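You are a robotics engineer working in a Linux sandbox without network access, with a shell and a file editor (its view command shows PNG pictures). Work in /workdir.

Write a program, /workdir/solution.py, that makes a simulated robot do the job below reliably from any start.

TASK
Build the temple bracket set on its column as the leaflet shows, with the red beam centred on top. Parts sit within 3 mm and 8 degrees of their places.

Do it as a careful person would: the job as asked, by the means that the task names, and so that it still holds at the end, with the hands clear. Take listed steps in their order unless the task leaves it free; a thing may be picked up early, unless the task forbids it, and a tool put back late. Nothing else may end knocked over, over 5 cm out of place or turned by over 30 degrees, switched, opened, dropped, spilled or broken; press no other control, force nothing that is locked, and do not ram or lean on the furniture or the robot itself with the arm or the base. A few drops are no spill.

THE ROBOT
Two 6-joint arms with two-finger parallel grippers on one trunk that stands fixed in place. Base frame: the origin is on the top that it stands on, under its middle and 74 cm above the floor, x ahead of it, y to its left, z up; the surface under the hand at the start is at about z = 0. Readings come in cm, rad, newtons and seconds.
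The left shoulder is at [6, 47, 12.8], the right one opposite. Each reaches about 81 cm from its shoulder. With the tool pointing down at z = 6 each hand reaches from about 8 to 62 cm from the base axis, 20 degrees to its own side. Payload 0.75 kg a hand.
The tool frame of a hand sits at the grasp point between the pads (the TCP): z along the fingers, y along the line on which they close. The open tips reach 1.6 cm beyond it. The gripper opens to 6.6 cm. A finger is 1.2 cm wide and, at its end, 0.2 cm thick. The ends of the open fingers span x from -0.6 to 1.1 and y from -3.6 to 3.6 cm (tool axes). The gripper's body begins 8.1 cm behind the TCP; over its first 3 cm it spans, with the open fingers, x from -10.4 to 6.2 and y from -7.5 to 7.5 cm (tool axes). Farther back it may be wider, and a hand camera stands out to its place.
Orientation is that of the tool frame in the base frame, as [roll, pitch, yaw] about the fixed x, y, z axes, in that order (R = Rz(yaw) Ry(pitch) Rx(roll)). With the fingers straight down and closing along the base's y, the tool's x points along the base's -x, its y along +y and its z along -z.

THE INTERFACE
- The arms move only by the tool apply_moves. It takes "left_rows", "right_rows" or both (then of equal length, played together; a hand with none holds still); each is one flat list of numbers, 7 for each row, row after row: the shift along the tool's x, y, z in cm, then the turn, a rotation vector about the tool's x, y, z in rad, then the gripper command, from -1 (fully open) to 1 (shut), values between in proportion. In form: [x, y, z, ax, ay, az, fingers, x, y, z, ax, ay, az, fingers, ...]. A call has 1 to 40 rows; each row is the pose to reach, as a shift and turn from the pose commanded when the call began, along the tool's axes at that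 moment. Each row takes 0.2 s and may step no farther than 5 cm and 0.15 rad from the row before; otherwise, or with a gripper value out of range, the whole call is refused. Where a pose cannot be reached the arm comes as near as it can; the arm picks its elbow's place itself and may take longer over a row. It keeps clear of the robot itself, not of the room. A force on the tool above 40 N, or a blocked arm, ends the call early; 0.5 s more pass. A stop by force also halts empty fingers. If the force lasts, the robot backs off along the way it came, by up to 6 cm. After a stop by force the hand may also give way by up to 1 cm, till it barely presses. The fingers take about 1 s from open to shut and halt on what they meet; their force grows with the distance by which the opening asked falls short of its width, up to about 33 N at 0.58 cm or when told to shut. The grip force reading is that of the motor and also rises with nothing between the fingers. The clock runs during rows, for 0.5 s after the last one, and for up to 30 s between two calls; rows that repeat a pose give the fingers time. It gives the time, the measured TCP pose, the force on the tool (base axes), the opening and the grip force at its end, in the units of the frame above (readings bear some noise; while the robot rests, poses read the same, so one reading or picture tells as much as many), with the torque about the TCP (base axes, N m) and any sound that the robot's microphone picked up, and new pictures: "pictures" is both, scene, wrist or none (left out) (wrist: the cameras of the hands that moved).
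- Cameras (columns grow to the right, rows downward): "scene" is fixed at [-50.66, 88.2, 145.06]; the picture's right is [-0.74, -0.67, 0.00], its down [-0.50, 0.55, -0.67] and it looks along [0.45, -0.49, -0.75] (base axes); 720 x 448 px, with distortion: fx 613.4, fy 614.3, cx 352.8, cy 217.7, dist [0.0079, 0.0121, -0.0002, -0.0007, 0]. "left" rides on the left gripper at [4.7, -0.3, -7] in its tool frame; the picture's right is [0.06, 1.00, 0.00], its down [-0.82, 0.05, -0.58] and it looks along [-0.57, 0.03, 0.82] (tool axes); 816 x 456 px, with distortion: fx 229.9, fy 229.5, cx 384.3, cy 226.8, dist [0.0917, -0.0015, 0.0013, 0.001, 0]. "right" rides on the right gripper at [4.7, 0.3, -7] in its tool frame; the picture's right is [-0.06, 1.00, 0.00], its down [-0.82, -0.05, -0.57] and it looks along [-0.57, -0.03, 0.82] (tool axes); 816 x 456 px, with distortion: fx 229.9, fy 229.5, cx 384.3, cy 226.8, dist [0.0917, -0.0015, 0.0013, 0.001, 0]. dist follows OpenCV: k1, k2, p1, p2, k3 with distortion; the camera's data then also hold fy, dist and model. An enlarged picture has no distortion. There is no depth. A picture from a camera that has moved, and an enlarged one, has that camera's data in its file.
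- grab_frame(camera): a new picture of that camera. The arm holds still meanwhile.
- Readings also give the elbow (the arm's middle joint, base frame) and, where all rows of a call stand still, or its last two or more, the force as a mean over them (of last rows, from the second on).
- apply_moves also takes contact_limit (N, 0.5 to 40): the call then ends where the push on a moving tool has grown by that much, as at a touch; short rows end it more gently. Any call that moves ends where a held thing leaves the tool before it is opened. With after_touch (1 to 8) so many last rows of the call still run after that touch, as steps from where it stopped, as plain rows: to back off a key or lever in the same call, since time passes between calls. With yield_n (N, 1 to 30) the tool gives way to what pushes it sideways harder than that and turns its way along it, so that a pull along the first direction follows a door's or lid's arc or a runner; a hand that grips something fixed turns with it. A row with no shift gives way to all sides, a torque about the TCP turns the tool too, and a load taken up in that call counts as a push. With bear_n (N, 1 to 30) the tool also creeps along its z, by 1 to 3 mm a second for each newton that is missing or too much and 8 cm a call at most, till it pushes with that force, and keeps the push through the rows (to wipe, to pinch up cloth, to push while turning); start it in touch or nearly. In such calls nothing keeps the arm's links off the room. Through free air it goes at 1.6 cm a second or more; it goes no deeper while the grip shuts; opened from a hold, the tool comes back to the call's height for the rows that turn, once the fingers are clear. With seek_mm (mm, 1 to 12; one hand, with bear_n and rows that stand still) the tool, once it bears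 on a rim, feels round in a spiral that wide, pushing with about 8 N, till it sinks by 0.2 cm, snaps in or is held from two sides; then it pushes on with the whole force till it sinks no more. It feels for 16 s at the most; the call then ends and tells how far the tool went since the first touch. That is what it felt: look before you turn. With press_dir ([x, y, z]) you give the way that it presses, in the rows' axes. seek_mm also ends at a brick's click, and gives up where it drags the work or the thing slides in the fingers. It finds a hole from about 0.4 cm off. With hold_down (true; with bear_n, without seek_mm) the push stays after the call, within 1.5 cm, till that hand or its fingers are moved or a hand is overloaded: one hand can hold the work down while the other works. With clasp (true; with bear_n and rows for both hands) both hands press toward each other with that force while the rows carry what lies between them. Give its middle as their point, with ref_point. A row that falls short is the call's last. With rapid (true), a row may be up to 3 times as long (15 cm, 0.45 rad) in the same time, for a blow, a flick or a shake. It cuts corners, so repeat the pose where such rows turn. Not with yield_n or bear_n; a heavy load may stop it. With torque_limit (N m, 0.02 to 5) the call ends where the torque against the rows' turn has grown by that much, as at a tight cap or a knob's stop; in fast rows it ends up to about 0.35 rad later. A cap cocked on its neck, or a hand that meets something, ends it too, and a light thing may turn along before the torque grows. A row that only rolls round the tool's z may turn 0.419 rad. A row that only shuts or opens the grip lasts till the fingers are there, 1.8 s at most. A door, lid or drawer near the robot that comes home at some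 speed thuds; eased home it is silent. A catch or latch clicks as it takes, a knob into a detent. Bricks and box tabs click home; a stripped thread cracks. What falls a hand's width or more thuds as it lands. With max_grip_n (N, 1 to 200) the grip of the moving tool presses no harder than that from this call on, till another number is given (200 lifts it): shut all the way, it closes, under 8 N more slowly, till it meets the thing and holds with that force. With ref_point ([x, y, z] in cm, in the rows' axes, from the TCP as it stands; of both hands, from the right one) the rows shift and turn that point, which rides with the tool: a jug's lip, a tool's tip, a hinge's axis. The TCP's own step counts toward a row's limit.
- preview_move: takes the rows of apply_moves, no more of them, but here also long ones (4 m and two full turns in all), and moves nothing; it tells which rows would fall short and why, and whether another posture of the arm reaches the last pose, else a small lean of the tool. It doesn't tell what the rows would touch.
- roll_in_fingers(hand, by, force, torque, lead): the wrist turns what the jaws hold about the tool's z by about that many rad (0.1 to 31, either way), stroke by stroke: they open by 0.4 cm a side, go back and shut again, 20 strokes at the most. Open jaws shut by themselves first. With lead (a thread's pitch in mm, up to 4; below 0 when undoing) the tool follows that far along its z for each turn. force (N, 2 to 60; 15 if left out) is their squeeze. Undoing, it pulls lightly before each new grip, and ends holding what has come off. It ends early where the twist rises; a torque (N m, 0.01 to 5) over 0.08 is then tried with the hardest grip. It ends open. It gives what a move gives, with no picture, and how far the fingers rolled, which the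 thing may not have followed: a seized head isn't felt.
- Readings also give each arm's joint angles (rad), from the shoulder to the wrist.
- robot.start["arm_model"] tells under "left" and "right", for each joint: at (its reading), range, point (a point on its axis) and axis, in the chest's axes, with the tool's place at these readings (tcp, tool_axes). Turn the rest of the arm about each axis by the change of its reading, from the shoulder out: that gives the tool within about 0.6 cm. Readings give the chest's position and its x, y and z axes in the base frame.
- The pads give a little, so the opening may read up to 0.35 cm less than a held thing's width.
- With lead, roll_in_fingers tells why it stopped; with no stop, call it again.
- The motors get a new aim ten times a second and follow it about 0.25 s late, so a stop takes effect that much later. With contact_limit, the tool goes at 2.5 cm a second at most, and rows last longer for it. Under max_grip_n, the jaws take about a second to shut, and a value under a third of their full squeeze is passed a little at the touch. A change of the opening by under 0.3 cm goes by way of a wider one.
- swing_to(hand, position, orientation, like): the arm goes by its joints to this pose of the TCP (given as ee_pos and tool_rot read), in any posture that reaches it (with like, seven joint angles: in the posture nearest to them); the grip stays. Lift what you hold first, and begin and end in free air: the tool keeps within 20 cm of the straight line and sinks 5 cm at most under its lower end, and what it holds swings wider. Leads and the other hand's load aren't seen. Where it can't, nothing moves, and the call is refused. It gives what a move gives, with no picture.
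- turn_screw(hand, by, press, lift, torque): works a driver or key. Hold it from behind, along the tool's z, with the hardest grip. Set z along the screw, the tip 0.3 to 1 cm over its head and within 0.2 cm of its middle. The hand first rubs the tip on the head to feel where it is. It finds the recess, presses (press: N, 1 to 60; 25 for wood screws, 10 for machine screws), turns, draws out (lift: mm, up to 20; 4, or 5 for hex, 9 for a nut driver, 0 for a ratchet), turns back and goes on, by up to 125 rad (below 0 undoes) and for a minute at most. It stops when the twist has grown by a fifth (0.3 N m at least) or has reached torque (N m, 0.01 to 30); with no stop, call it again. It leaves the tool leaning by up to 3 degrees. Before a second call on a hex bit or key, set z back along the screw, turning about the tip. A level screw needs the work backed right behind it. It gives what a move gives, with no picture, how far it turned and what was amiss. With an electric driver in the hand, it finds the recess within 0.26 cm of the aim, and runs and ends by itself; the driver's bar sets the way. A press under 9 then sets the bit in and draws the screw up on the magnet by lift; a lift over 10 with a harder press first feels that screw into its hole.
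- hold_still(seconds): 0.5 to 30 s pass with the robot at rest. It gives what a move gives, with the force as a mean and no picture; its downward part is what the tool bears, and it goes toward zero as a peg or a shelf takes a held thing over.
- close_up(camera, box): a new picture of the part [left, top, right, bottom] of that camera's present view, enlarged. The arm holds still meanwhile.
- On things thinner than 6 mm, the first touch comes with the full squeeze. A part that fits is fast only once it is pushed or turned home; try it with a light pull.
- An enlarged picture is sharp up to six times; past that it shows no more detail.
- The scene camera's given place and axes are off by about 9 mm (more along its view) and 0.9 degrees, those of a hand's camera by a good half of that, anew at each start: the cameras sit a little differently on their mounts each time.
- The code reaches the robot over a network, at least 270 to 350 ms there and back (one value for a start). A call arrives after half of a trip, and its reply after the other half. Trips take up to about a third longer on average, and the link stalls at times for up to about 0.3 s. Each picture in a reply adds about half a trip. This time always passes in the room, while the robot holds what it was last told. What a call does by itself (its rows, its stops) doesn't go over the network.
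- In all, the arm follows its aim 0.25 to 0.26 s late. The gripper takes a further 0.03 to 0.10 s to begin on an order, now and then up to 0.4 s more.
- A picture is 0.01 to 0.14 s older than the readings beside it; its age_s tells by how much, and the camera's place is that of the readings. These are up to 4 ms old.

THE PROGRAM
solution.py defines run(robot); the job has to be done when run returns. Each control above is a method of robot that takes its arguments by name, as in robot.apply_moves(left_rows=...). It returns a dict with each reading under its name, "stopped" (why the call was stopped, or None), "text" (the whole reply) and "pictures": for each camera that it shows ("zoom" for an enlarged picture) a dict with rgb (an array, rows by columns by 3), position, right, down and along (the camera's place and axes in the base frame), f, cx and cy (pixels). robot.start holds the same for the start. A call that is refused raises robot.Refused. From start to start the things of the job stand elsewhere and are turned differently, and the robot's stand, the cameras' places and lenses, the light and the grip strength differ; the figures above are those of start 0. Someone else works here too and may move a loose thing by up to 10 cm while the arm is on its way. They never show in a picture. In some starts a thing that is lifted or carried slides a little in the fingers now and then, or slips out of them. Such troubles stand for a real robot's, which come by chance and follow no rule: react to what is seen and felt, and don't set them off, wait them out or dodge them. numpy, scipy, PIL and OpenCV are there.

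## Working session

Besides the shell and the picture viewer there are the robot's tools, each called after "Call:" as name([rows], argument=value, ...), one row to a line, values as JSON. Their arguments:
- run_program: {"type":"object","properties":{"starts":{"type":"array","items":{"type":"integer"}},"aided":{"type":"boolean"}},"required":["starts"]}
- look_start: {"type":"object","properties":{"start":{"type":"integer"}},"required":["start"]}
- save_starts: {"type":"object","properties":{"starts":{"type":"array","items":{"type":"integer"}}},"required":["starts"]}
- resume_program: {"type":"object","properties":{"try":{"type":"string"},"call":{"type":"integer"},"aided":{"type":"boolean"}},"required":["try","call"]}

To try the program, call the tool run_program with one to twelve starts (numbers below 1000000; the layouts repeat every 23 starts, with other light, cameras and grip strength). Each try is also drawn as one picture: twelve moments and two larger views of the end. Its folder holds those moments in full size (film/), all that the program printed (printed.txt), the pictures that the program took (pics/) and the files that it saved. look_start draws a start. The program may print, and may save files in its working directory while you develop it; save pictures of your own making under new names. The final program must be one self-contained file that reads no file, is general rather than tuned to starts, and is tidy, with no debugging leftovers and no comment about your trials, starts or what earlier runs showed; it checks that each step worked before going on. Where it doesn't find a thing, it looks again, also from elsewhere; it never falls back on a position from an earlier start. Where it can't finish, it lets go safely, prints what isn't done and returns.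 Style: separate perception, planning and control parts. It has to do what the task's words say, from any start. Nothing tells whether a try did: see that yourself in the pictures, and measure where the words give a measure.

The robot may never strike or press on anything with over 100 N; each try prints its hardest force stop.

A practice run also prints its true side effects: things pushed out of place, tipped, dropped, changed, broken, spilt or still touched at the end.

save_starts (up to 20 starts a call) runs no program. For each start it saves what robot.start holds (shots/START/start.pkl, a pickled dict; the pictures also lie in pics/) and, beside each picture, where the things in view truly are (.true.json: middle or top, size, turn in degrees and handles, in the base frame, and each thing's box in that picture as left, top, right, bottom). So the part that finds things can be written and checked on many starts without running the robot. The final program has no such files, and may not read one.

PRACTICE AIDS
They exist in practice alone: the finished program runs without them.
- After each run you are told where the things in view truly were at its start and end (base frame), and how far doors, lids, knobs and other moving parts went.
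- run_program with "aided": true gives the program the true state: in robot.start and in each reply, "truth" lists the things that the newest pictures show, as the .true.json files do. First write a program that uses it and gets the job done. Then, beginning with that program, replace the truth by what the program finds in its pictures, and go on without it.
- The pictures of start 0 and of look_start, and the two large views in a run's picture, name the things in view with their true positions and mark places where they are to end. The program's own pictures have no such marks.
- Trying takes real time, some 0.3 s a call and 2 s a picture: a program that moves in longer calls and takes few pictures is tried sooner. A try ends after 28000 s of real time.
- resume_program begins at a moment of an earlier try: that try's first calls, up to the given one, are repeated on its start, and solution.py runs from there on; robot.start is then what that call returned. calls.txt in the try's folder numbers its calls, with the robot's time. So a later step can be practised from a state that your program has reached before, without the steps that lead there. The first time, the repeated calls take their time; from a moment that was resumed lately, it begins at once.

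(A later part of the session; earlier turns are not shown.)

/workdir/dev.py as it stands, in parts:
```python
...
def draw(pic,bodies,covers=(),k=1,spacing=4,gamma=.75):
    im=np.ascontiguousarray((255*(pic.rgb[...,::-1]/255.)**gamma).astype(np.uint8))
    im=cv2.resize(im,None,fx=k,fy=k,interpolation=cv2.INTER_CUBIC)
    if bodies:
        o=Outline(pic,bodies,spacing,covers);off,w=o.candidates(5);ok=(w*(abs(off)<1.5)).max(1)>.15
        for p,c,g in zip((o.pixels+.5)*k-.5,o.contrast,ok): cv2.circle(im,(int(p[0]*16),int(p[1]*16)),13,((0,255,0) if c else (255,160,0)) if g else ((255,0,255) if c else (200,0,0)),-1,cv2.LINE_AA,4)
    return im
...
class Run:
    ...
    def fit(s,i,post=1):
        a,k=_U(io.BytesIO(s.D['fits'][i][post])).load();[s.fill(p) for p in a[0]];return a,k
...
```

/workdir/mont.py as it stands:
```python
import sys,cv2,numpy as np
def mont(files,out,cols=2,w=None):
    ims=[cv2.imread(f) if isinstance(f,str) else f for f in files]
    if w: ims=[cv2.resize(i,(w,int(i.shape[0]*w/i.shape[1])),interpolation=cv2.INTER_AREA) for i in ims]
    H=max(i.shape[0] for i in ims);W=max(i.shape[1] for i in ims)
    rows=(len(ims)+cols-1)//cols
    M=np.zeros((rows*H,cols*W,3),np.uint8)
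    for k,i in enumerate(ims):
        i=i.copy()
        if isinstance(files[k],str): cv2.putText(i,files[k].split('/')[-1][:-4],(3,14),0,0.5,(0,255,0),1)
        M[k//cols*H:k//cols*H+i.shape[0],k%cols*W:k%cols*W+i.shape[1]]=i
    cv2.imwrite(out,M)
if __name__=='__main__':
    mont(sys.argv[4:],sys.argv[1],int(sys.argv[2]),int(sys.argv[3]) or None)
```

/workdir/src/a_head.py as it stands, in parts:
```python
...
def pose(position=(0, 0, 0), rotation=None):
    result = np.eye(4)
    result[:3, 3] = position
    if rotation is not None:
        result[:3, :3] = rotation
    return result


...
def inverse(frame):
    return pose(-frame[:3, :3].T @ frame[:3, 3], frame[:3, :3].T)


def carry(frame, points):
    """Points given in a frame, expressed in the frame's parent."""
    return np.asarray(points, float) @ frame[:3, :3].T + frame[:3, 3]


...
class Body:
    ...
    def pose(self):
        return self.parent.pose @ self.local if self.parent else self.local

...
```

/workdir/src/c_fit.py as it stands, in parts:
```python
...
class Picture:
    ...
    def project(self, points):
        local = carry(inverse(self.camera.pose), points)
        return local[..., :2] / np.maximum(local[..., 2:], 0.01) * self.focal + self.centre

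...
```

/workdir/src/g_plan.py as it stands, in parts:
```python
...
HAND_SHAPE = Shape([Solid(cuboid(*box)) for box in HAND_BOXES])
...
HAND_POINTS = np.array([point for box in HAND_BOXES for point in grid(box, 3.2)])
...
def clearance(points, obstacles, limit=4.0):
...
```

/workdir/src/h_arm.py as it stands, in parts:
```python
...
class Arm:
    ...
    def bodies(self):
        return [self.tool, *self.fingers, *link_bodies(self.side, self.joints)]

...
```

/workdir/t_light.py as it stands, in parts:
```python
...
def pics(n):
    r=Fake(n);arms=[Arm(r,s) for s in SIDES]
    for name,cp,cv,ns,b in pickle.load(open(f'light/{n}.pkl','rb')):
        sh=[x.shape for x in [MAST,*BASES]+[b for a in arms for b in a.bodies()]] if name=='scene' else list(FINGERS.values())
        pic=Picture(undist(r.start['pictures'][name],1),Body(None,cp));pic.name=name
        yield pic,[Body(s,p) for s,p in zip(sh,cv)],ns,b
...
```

View /workdir/v/a.png

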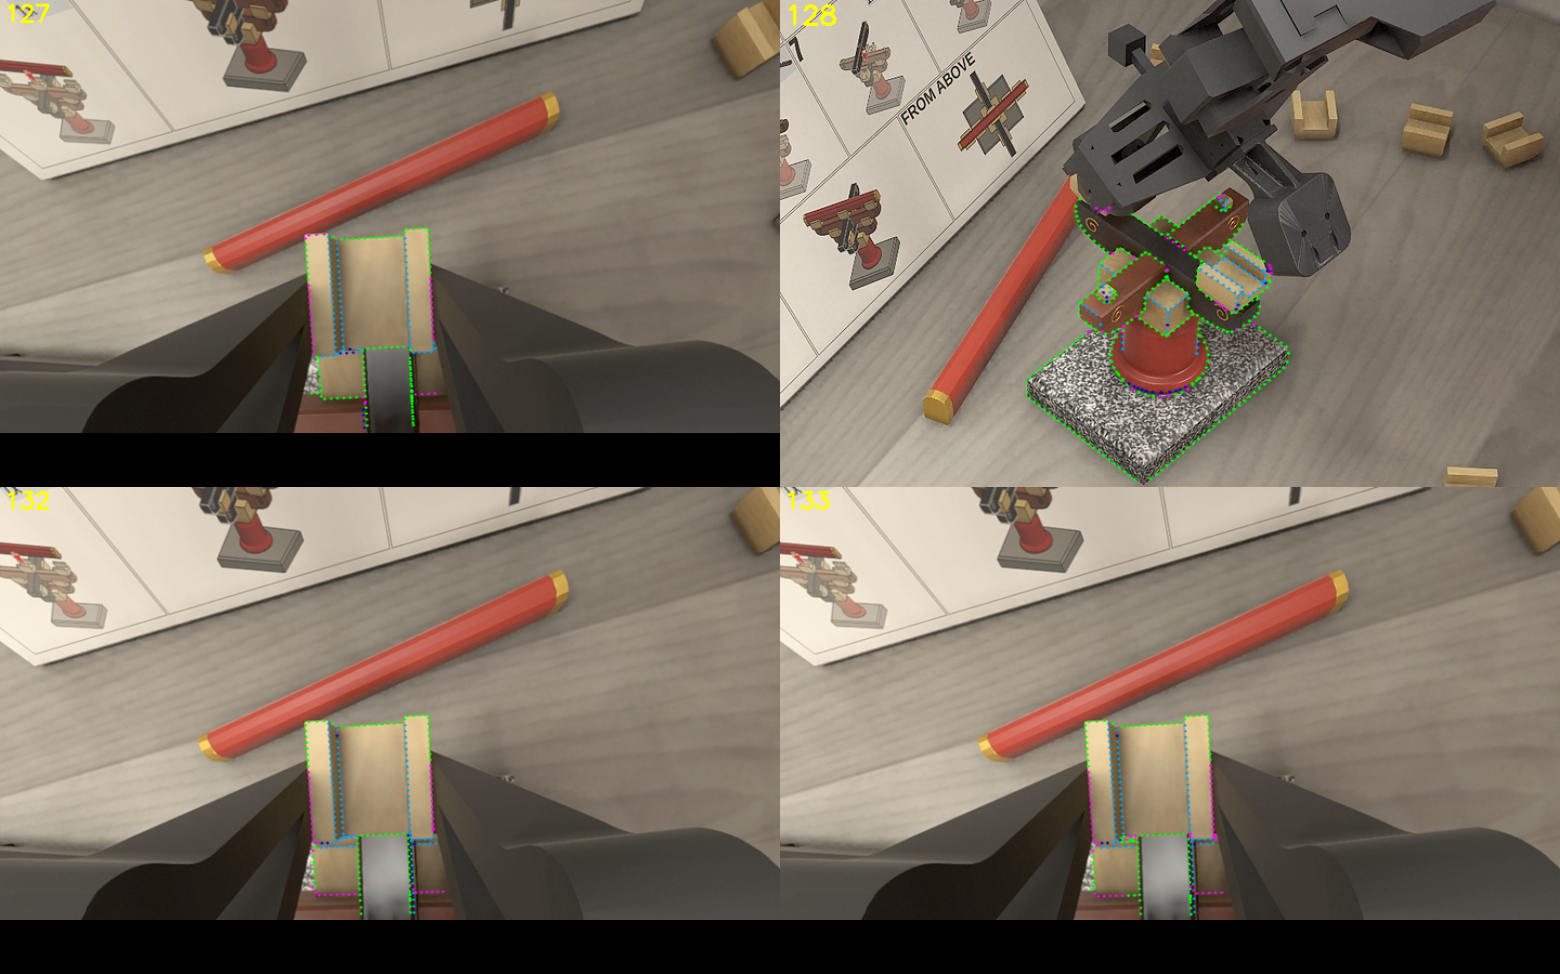

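```bash
cd /workdir && cat > hand_show.py <<'EOF'
from dev import *
ims=[]
for a in sys.argv[1:]:
    r,i=a.split(':');R=Run(r);(pics,bodies,fr,covers,*_),k=R.fit(int(i));pic=pics[-1]
    im=draw(pic,bodies,covers);T=[n for n in fr if n.shape is HAND_SHAPE][0].pose
    for s in HAND_SHAPE.solids:
        for e in s.edges: cv2.line(im,*map(tuple,pic.project(carry(T,e[:2])).astype(int).tolist()),(0,255,255),1)
    print(a,'gap',clearance(carry(T,HAND_POINTS),bodies[:-1]).min().round(2),'eye in tool',(carry(inverse(T),pic.camera.pose[:3,3])).round())
    ims.append(cv2.resize(im,(780,490)))
ims+=[ims[0]*0]*(len(ims)%2)
cv2.imwrite('v/a.png',np.vstack([np.hstack(ims[i:i+2]) for i in range(0,len(ims),2)]))
EOF
python3 hand_show.py 040_start212:140 040_start212:199
```

```text
040_start212:140 gap 4.0 eye in tool [-10. -63. -93.]
040_start212:199 gap 4.0 eye in tool [-13. -62. -94.]
```

View /workdir/v/a.png

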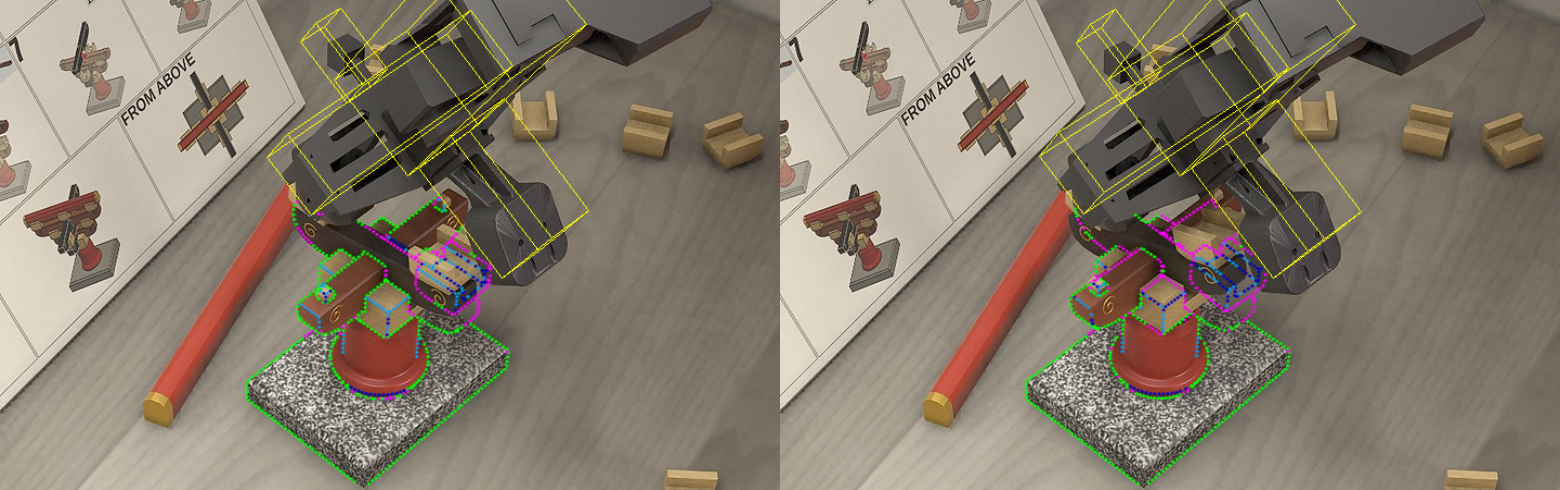

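```bash
cd /workdir && ls && wc -l src/* && cat src/j_build.py
```

```text
acc.py
all_truth.txt
an1.py
an2.py
bak
bench.sh
bundle.py
colstat.py
crop.py
dev.py
devlayer.py
dimfit.py
dimfit2.py
dimfit3.py
ed.py
exp
hand_show.py
lg.py
light
log.txt
mk.sh
mk_walls.py
mont.py
o1.txt
o2.txt
pics
plot_layouts.py
pre.sh
rooms.pkl
rows.pkl
runs
shots
show.py
solution.py
src
st.py
st.sh
start0
t1.py
t2.py
t3.py
t_askew.py
t_askew2.py
t_askew3.py
t_band.py
t_bench.py
t_berth.py
t_blk.py
t_bshow.py
t_cal.py
t_dist.py
t_drop.py
t_e10.py
t_e6.py
t_e7.py
t_e9.py
t_err.py
t_find.py
t_find2.py
t_finds.py
t_idle.py
t_light.py
t_light2.py
t_mock.py
t_near.py
t_nudge.py
t_plan.py
t_replay.py
t_room.py
t_room2.py
t_slips.py
t_susp.py
t_wall.py
t_wall2.py
t_wall3.py
unused.py
v
walls.pkl
walls.py
   194 src/a_head.py
   165 src/b_kit.py
   311 src/c_fit.py
   294 src/d_find.py
    57 src/e_room.py
    50 src/f_kin.py
   419 src/g_plan.py
   243 src/h_arm.py
   266 src/i_watch.py
   478 src/j_build.py
  2477 total
# ======================================================================
# Control: the job
# ======================================================================

REST = {"left": pose((34, 44, 26), DOWN), "right": pose((32, -42, 27), DOWN)}
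LOOKOUTS = [np.array([x, y, 2.5]) for y in (24, 4, -16, -36, -58) for x in (20, 42)]

STRADDLING = np.array([0.04, 0.04, 0.06, 0.02, 0.02, 0.015])  # how closely the pads are steered
MOST_ACTIONS, MOST_SETBACKS = 36, 10  # for one step


def within_reach(arm, tool):
    """The pose, drawn in toward the shoulder if the arm cannot stretch so far."""
    inward = (SHOULDER[arm.side] - tool[:3, 3]) * (1, 1, 0)
    for _ in range(60):
        tool = shifted(tool, 0.3 * inward / length(inward) * (stretch(arm.side, arm.reading_for(tool)) > 59.7))
    return tool


class Joining:
    """Guides a held part into its seat by sight.

    Wood grips wood so well that a part moved sideways under load drags the others over.
    So a part that stands on something is lifted, lined up anew and lowered again.
    """

    # Offsets from its course at which the part is tried in turn.
    probes = [(0, 0)] * 3 + [(0.15, 0), (-0.15, 0), (0, 0.12), (0, -0.12), (0.3, 0), (-0.3, 0)]

    def __init__(self, bench, arm, step, choice):
        self.bench, self.arm, self.step, self.choice = bench, arm, step, choice
        self.part = arm.held
        self.span = np.clip(self.part.shape.high[0], 2.5, 6)
        self.tolerance = np.r_[0.02, 0.02, 0.06, np.array([0.06, 0.06, 0.025]) / self.span]
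        self.truing = False
        self.free_error = None  # the hand's error before the part has touched anything

    def seat(self):
        built = self.bench.built
        frame = built[0].pose @ self.step.place if self.truing else seat_of(self.step, built)
        return alike_poses(self.step.kind, frame)[self.choice]

    def offset(self):
        return offset_from(self.part.pose, self.seat())

    def height(self):
        return self.offset()[2]

    def course(self, height):
        """The part's pose over its seat on the way in."""
        return pose(height * UP)

    def above(self, height, probe=(0, 0)):
        return self.seat() @ shifted(self.course(height), (*probe, 0)) @ inverse(self.part.local)

    def miss(self, level, probe):
        """How far off its course the part would get to a level if the shoulder lowered it now."""
        offset = offset_from(self.arm.heaved(self.part.pose, level - self.height()), self.seat())
        return np.abs(offset[:2] - self.course(level)[:2, 3] - probe) + (0, self.span * abs(offset[5]) / 3)

    def observe(self):
        if not self.bench.sight_structure(self.arm, self.part, *grip_plays(self.part), self.free_error):
            raise Setback(f"the {self.part.kind.name} and its seat do not show clearly")

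    def nudge(self, target, tries=1):
        self.arm.nudge(target, self.part.local[:3, 3], self.tolerance, tries)
        self.observe()

    def line_up(self, level, probe):
        for allowed in np.arange(0.05, 0.13, 0.012):
            self.nudge(self.arm.heaved(self.above(level, probe), 0.35), 4)
            if self.miss(level, probe).max() < allowed and self.height() > level + 0.1:
                break

    def heave_to(self, height):
        way = np.sign(height - self.height())
        for _ in range(3):
            if way * (height - self.height()) > 0.07:
                self.arm.heave(height - self.height())
        self.observe()

    def dips_past(self, level):
        """Lowers the part past a level. If it stands on something there, it is lifted off again."""
        untouched = self.bench.side_view
        self.heave_to(level - 0.42)
        on_peg = self.part.kind is SMALL_BLOCK and self.bench.tipped_since(untouched, self.part)
        if self.height() < level - 0.2 and not on_peg:
            return True
        self.heave_to(level + 0.4)
        return False

    def get_past(self, level):
        for probe in self.probes:
            self.line_up(level, probe)
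            if self.dips_past(level):
                return
        raise Setback(f"the {self.part.kind.name} does not go in")

    def engage(self):
        self.get_past(self.step.entry)

    def lower(self):
        """Goes down until the part is home or stands on something."""
        before = np.inf
        while 0.28 < self.height() < before - 0.15:
            before = self.height()
            self.nudge(self.above(max(before - 0.55, 0.1)))
        return self.height() < 0.45

    def true_up(self):
        """Brings a seated long part into line with the column; the parts below follow within their play."""
        self.truing = True
        for allowed in np.arange(0.08, 0.15, 0.012):
            along, aside, _, _, _, turn = np.abs(self.offset())
            if max(1.3 * along, aside + 0.7 * self.part.shape.high[0] * turn) > allowed or self.height() > 0.35:
                self.nudge(self.above(0.15))

    def approach(self):
        arm, height = self.arm, self.step.entry + 1.1
        self.observe()
        for _ in range(3):
            if stretch(arm.side, arm.reading_for(self.above(self.step.entry))) > 59.9:
                raise Setback(f"the {arm.side} arm cannot reach the seat with this grip")
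            arm.slide_to(self.above(height))
            self.observe()
            if unlikeness(arm.tool.pose, self.above(height)) < 0.9:
                break
        self.free_error = arm.error

    def join(self):
        self.approach()
        self.engage()
        for _ in range(4):
            if self.lower():
                return self.true_up() if self.part.kind.material != WOOD else None
            self.get_past(self.height() + 0.05)
        raise Setback(f"the {self.part.kind.name} does not go home")


class Lapping(Joining):
    """Joins a black arm to a reddish one. Their notches fit too closely to meet by sight alone.

    So the black arm first enters the notch below with its full section, which lines the two up.
    Tilted a little, it then slides along until the lower cheek of its own notch catches.
    """

    def __init__(self, *arguments):
        super().__init__(*arguments)
        self.toward_hand = hand_end(self.arm.grasp())
        self.notch = np.zeros(2)  # where the reddish arm's notch lies while nothing drags at it

    def course(self, height):
        drift = self.notch * (ramp(height, 0.4, 0.9), ramp(height, 1.8, 2.3))
        return shifted(lap_course(self.toward_hand, height), (*drift, 0))

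    def miss(self, level, probe):
        return super().miss(level, probe) * (0.5 if level > 2 else 1, 1)

    def observe(self):
        super().observe()
        reddish = self.bench.built[-1].pose
        along, _, depth = carry(inverse(self.part.pose) @ reddish, ARM_HEIGHT / 2 * UP)
        if self.height() > 1.4:
            self.notch = np.clip(offset_from(reddish, self.seat())[:2], (-0.12, -0.5), (0.12, 0.5))
        elif depth > 0.3:  # the notches have met, which tells where the part lies in the fingers
            self.part.local = self.part.expected = self.part.local @ pose((along - np.clip(along, -0.08, 0.08), 0, 0))

    def hover(self, height):
        self.nudge(self.above(height + 0.3), 2)
        for allowed in (0.05, 0.06, 0.08):
            for _ in range(6):
                if abs(height - self.height()) > 0.04:
                    self.arm.heave(0.8 * (height - self.height()))
            self.observe()
            if abs(height - self.height()) < allowed:
                break

    def slide_to_cheek(self):
        shift = self.notch[0] - 0.15 * self.toward_hand - self.offset()[0]
        self.arm.nudge(shifted(self.arm.tool.pose, shift * self.seat()[:3, 0]), self.part.local[:3, 3],
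                       np.array([0.04, 0.04, 0.02, 0.03, 0.03, 0.015]), 3)

    def engage(self):
        for higher in (0, 0, 0.1, -0.1, 0.05, -0.05, 0.18, -0.18):
            self.get_past(ARM_HEIGHT - 0.1)
            self.hover(ARM_HEIGHT / 2 + higher)
            self.slide_to_cheek()
            if self.dips_past(ARM_HEIGHT / 2 - 0.1):
                return
            self.heave_to(ARM_HEIGHT + 0.2)
        raise Setback(f"the {self.part.kind.name} does not go in")


class Builder:
    def __init__(self, robot):
        self.troubles = (Setback, robot.Refused)
        self.arms = [Arm(robot, side) for side in SIDES]
        self.bench = Bench(robot, self.arms)
        self.unsettled = None  # a part left on the structure that is not known to be in its place
        self.sought_in_vain = []  # the kinds that the last search did not find
        self.move = None  # by which the held part was taken

    # ---- getting about

    def obstacles(self, arm):
        other = next(other for other in self.arms if other is not arm)
        return self.bench.fixed() + self.bench.loose + other.bodies() + [*filter(None, (other.held, self.unsettled))]

    def park(self, *arms):
        for arm in arms:
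            if unlikeness(arm.tool.pose, REST[arm.side]) > 4:
                arm.travel_to(REST[arm.side], self.obstacles(arm))

    def go(self, arm, target):
        self.park(*(other for other in self.arms if other is not arm and not other.held))
        arm.expect_error_at(target)
        arm.travel_to(within_reach(arm, target), self.obstacles(arm))

    def withdraw(self, arm, rise):
        raised, back = way_out(arm.tool.pose, rise)
        arm.slide_to(within_reach(arm, raised))
        if not arm.held:
            arm.width = FULL_OPENING
        arm.slide_to(within_reach(arm, back), 3)

    def holder(self):
        return next((arm for arm in self.arms if arm.held), None)

    # ---- finding things

    def begin(self):
        """Finds the cameras, the room and the parts."""
        bench = self.bench
        for arm in self.arms:
            self.park(arm)
            if not bench.calibrate(arm):
                raise Setback(f"the {arm.side} camera does not show the fingers clearly")
        bench.loose.clear()
        bench.measure_leaflet()
        bench.survey()
        for part in distinct(bench.glimpsed, 0.65):
            bench.adopt(part)
        right = self.arms[1]  # its look also takes it out of the view of the wall
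        for part in sorted(bench.loose, key=lambda part: KINDS.index(part.kind)):
            if self.look_at(part.middle, [right]) and bench.scan(right, part.middle, 20, 7):
                bench.recentre(right)
                break
        bench.measure_wall()
        self.search(COLUMN)
        if bench.wall_too_near():
            bench.measure_wall()
        bench.built = [part for part in bench.loose if part.kind is COLUMN]
        bench.loose.remove(*bench.built)

    def look_at(self, point, arms):
        """Turns the camera of one of the arms on a point, if one can get there, and gives that arm."""
        cost, arm, tool = viewpoint(arms, point, self.bench.fixed() + self.bench.loose, self.bench.built)
        if cost < HOPELESS and self.attempt(self.go, arm, tool):
            return arm
        return None

    def search(self, wanted):
        """Looks for missing parts with the hands' cameras: where something was glimpsed,
        then on top of the structure, then all over the bench."""
        bench, visited, lookouts = self.bench, [], list(LOOKOUTS)
        while bench.missing() and lookouts:
            suspects = [part for part in bench.suspects() if all(apart(part, other) > 3 for other in visited)]
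            if suspects and len(visited) < 6 + len(LOOKOUTS) - len(lookouts):
                visited.append(suspects[0])
                self.look_into(suspects[0])
            elif arm := self.look_at(point := lookouts.pop(0), self.arms):
                bench.scan(arm, point, 22)
        self.sought_in_vain = bench.missing()
        if not any(part.kind is wanted for part in bench.loose):
            raise Setback(f"the {wanted.name} is not to be seen")

    def look_into(self, suspect):
        bench, point = self.bench, suspect.middle + UP
        if arm := self.look_at(point, self.arms):
            bench.scan(arm, point, 18)
            if bench.built and suspect.kind in bench.missing() and bench.vacant(suspect):
                bench.rummage(arm, suspect.kind, point)

    def look_around(self, step):
        bench = self.bench
        self.park(*self.arms)
        if bench.missing() == self.sought_in_vain:  # one part may have been taken for another
            bench.loose.clear()
        bench.survey()
        on_top = bench.built[0].pose @ pose((step.place[2, 3] + step.entry + 0.5) * UP)
        bench.glimpsed[Part(step.kind, on_top)] = 0.25
        self.search(step.kind)

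    # ---- handling parts

    def planner(self, step):
        return Planner(self.arms, self.bench.fixed(), self.bench.loose, step, seat_of(step, self.bench.built))

    def take(self, move):
        arm, part, giver = move.arm, move.part, self.holder()
        if move.cost >= HOPELESS:
            self.bench.forget(part)
            raise Setback(f"the {part.kind.name} cannot be taken")
        planned = part.pose
        arm.width = FULL_OPENING
        self.go(arm, way_out(planned @ move.tool, 2.6)[1])
        if part.parent or part.askew:
            self.require_sight(arm, part)
        else:
            self.bench.scan(arm, planned[:3, 3], 18, sought=part)
        if not part.parent and (part not in self.bench.loose or unlikeness(part.pose, planned) > 2):
            raise Setback(f"the {part.kind.name} is not where it was")
        self.straddle(move)
        self.close_on(move)
        if giver:
            giver.held = None
            giver.set_fingers(FULL_OPENING)
        self.withdraw(giver or arm, 2.6)

    def require_sight(self, arm, part):
        if not self.bench.sight(arm, part):
            self.unsettled = None
            if part.askew:
                self.bench.forget(part)
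            raise Setback(f"the {part.kind.name} does not show under the hand")

    def straddle(self, move):
        """Brings the open fingers around the part, by sight. If one lands on it, they rise again."""
        arm, part = move.arm, move.part
        arm.set_fingers(move.grasp.opening)
        for _ in range(3):
            arm.slide_to(way_out(part.pose @ move.tool, 2.8)[0], 2.5)
            self.require_sight(arm, part)
            for rise in (2.4, 0.1):
                arm.nudge(way_out(part.pose @ move.tool, rise)[0], PAD, STRADDLING, 2)
            self.require_sight(arm, part)
            if np.abs(carry(part.pose @ move.tool, PAD) - carry(arm.tool.pose, PAD)).max() < 0.5:
                return arm.nudge(part.pose @ move.tool, PAD, STRADDLING, 2)
        raise Setback(f"the hand does not get around the {part.kind.name}")

    def close_on(self, move):
        arm, part = move.arm, move.part
        seen = inverse(arm.tool.pose) @ part.pose
        arm.set_fingers(0)
        if abs(arm.opening - move.grasp.width + 0.05) > 0.35:
            arm.set_fingers(move.grasp.opening)
            raise Setback(f"the fingers did not close squarely on the {part.kind.name}")
        slip = difference(seen @ move.tool @ pose(PAD), pose(PAD)) * (1, 0, 1, 0, 1, 0)
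        self.bench.forget(part)
        part.attach(arm.tool)
        part.expected = part.local = moved(pose(PAD), slip) @ pose(-PAD) @ inverse(move.grasp.tool)
        arm.held, part.askew, self.unsettled, self.move = part, False, None, move

    def require_held(self, arm):
        if not self.bench.sight_held(arm):
            raise Setback(f"the {arm.held.kind.name} does not show in the hand")

    def let_go(self, arm):
        part, arm.held = arm.held, None
        part.attach(None)
        arm.set_fingers(arm.opening + 0.9)
        return part

    def set_down(self, arm, spot):
        part = arm.held
        if spot is None:
            raise Setback(f"there is no place to set the {part.kind.name} down")
        costs = place_costs(arm, part.kind, spot, [arm.grasp()], self.bench.fixed() + self.bench.loose, 2)
        spot = alike_poses(part.kind, spot)[costs.argmin()]
        self.go(arm, shifted(spot, 5.5 * UP) @ inverse(part.local))
        self.bench.sight_held(arm)
        arm.slide_to(shifted(spot, 1.2 * UP) @ inverse(part.local), 2)
        arm.slide_to(shifted(spot, -0.4 * UP) @ inverse(part.local), 0.6)
        self.let_go(arm)
        part.local = spot if fallen(spot) else upright(*part.pose[:2, 3], 0, yaw_of(part.pose))
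        self.bench.loose.append(part)
        self.withdraw(arm, 2.6)
        if tilt_of(spot) > 0.05:
            self.bench.scan(arm, part.middle, 12, sought=part)

    def hand_over(self, giver, step):
        """Rights a long part by passing it to the other hand."""
        frame, move = self.planner(step).handover(giver)
        if move.cost < HOPELESS:
            self.go(giver, frame @ inverse(giver.held.local))
            self.require_held(giver)
        self.take(move)

    # ---- building

    def insert(self, arm, step):
        bench = self.bench
        choice = building_costs(arm, step, seat_of(step, bench.built), [arm.grasp()], bench.fixed(), 1).argmin()
        joining = (Lapping if step.kind.material == BLACK else Joining)(bench, arm, step, choice)
        self.go(arm, joining.above(step.entry + 3.2))
        joining.join()
        offset = joining.offset()
        part = self.unsettled = self.let_go(arm)
        part.local = joining.seat() @ upright(*offset[:2], 0, offset[5])
        part.attach(bench.built[step.base])
        self.withdraw(arm, 2)
        self.inspect(arm, step)

    def inspect(self, arm, step):
        """Checks that the part just left on the structure sits in its place."""
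        part, bench = self.unsettled, self.bench
        if not bench.sight_structure(arm, part, 2 * play_of(part.kind), UNKNOWN_SEAT):
            self.unsettled = None
            raise Setback(f"the {part.kind.name} does not show on the structure")
        seat = seat_of(step, bench.built)
        offset = offset_from(nearest_alike(part.kind, part.pose, seat), seat)
        if (np.abs(offset) > (0.2, 0.2, 0.25, 0.08, 0.08, 0.12)).any():
            raise Setback(f"the {part.kind.name} does not sit right")
        part.expected = part.local = inverse(part.parent.pose) @ seat @ upright(*offset[:2], 0, offset[5])
        bench.built.append(part)
        self.unsettled = None

    def advance(self, step, setbacks):
        """Does the next thing that the step needs."""
        bench, arm = self.bench, self.holder()
        if step.kind is COLUMN:
            self.begin()
        elif arm:
            self.move.uses += 1
            if self.move.uses == 1 and self.move.spot is not None:
                self.set_down(arm, self.move.spot)
            elif self.move.uses <= 2 and self.move.spot is None and self.move.grasp.builds:
                self.insert(arm, step)
            elif self.move.uses <= 3 and arm.holds_sideways():
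                self.hand_over(arm, step)
            else:
                self.set_down(arm, self.planner(step).spot_for_held(arm))
        else:
            parts = [self.unsettled] if self.unsettled else [part for part in bench.loose if part.kind is step.kind]
            if self.unsettled or (parts and bench.missing() in ([], self.sought_in_vain)):
                self.take(self.planner(step).plan(parts, 1.5 * max(setbacks - 1, 0)))
            else:
                self.look_around(step)

    def get_clear(self):
        """After a setback: notes a part that has slipped out, and backs the hands off whatever they are near."""
        for arm in sorted(self.arms, key=lambda arm: arm.held is not None):
            if arm.held:
                arm.set_fingers(0)
                if arm.opening < min(0.6 * self.move.grasp.width, 2):
                    arm.held = None
            if clearance(carry(arm.tool.pose, arm.outline_points()), self.obstacles(arm)).min() < 1.5:
                self.withdraw(arm, 3)
            if not arm.held:
                arm.width = FULL_OPENING

    def attempt(self, action, *arguments):
        try:
            action(*arguments)
        except self.troubles as trouble:
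            print(f"Setback: {trouble}")
            return False
        return True

    def build(self):
        for number, step in enumerate(STEPS):
            setbacks = 0
            for _ in range(MOST_ACTIONS):
                if len(self.bench.built) == number and setbacks < MOST_SETBACKS:
                    if not self.attempt(self.advance, step, setbacks):
                        setbacks += 1
                        self.attempt(self.get_clear)
            if len(self.bench.built) == number:
                print("Not done: " + ", ".join(later.kind.name for later in STEPS[number:]))
                if arm := self.holder():
                    self.attempt(self.set_down, arm, self.planner(step).spot_for_held(arm))
                break
        for arm in self.arms:
            self.attempt(self.park, arm)


def run(robot):
    Builder(robot).build()
```

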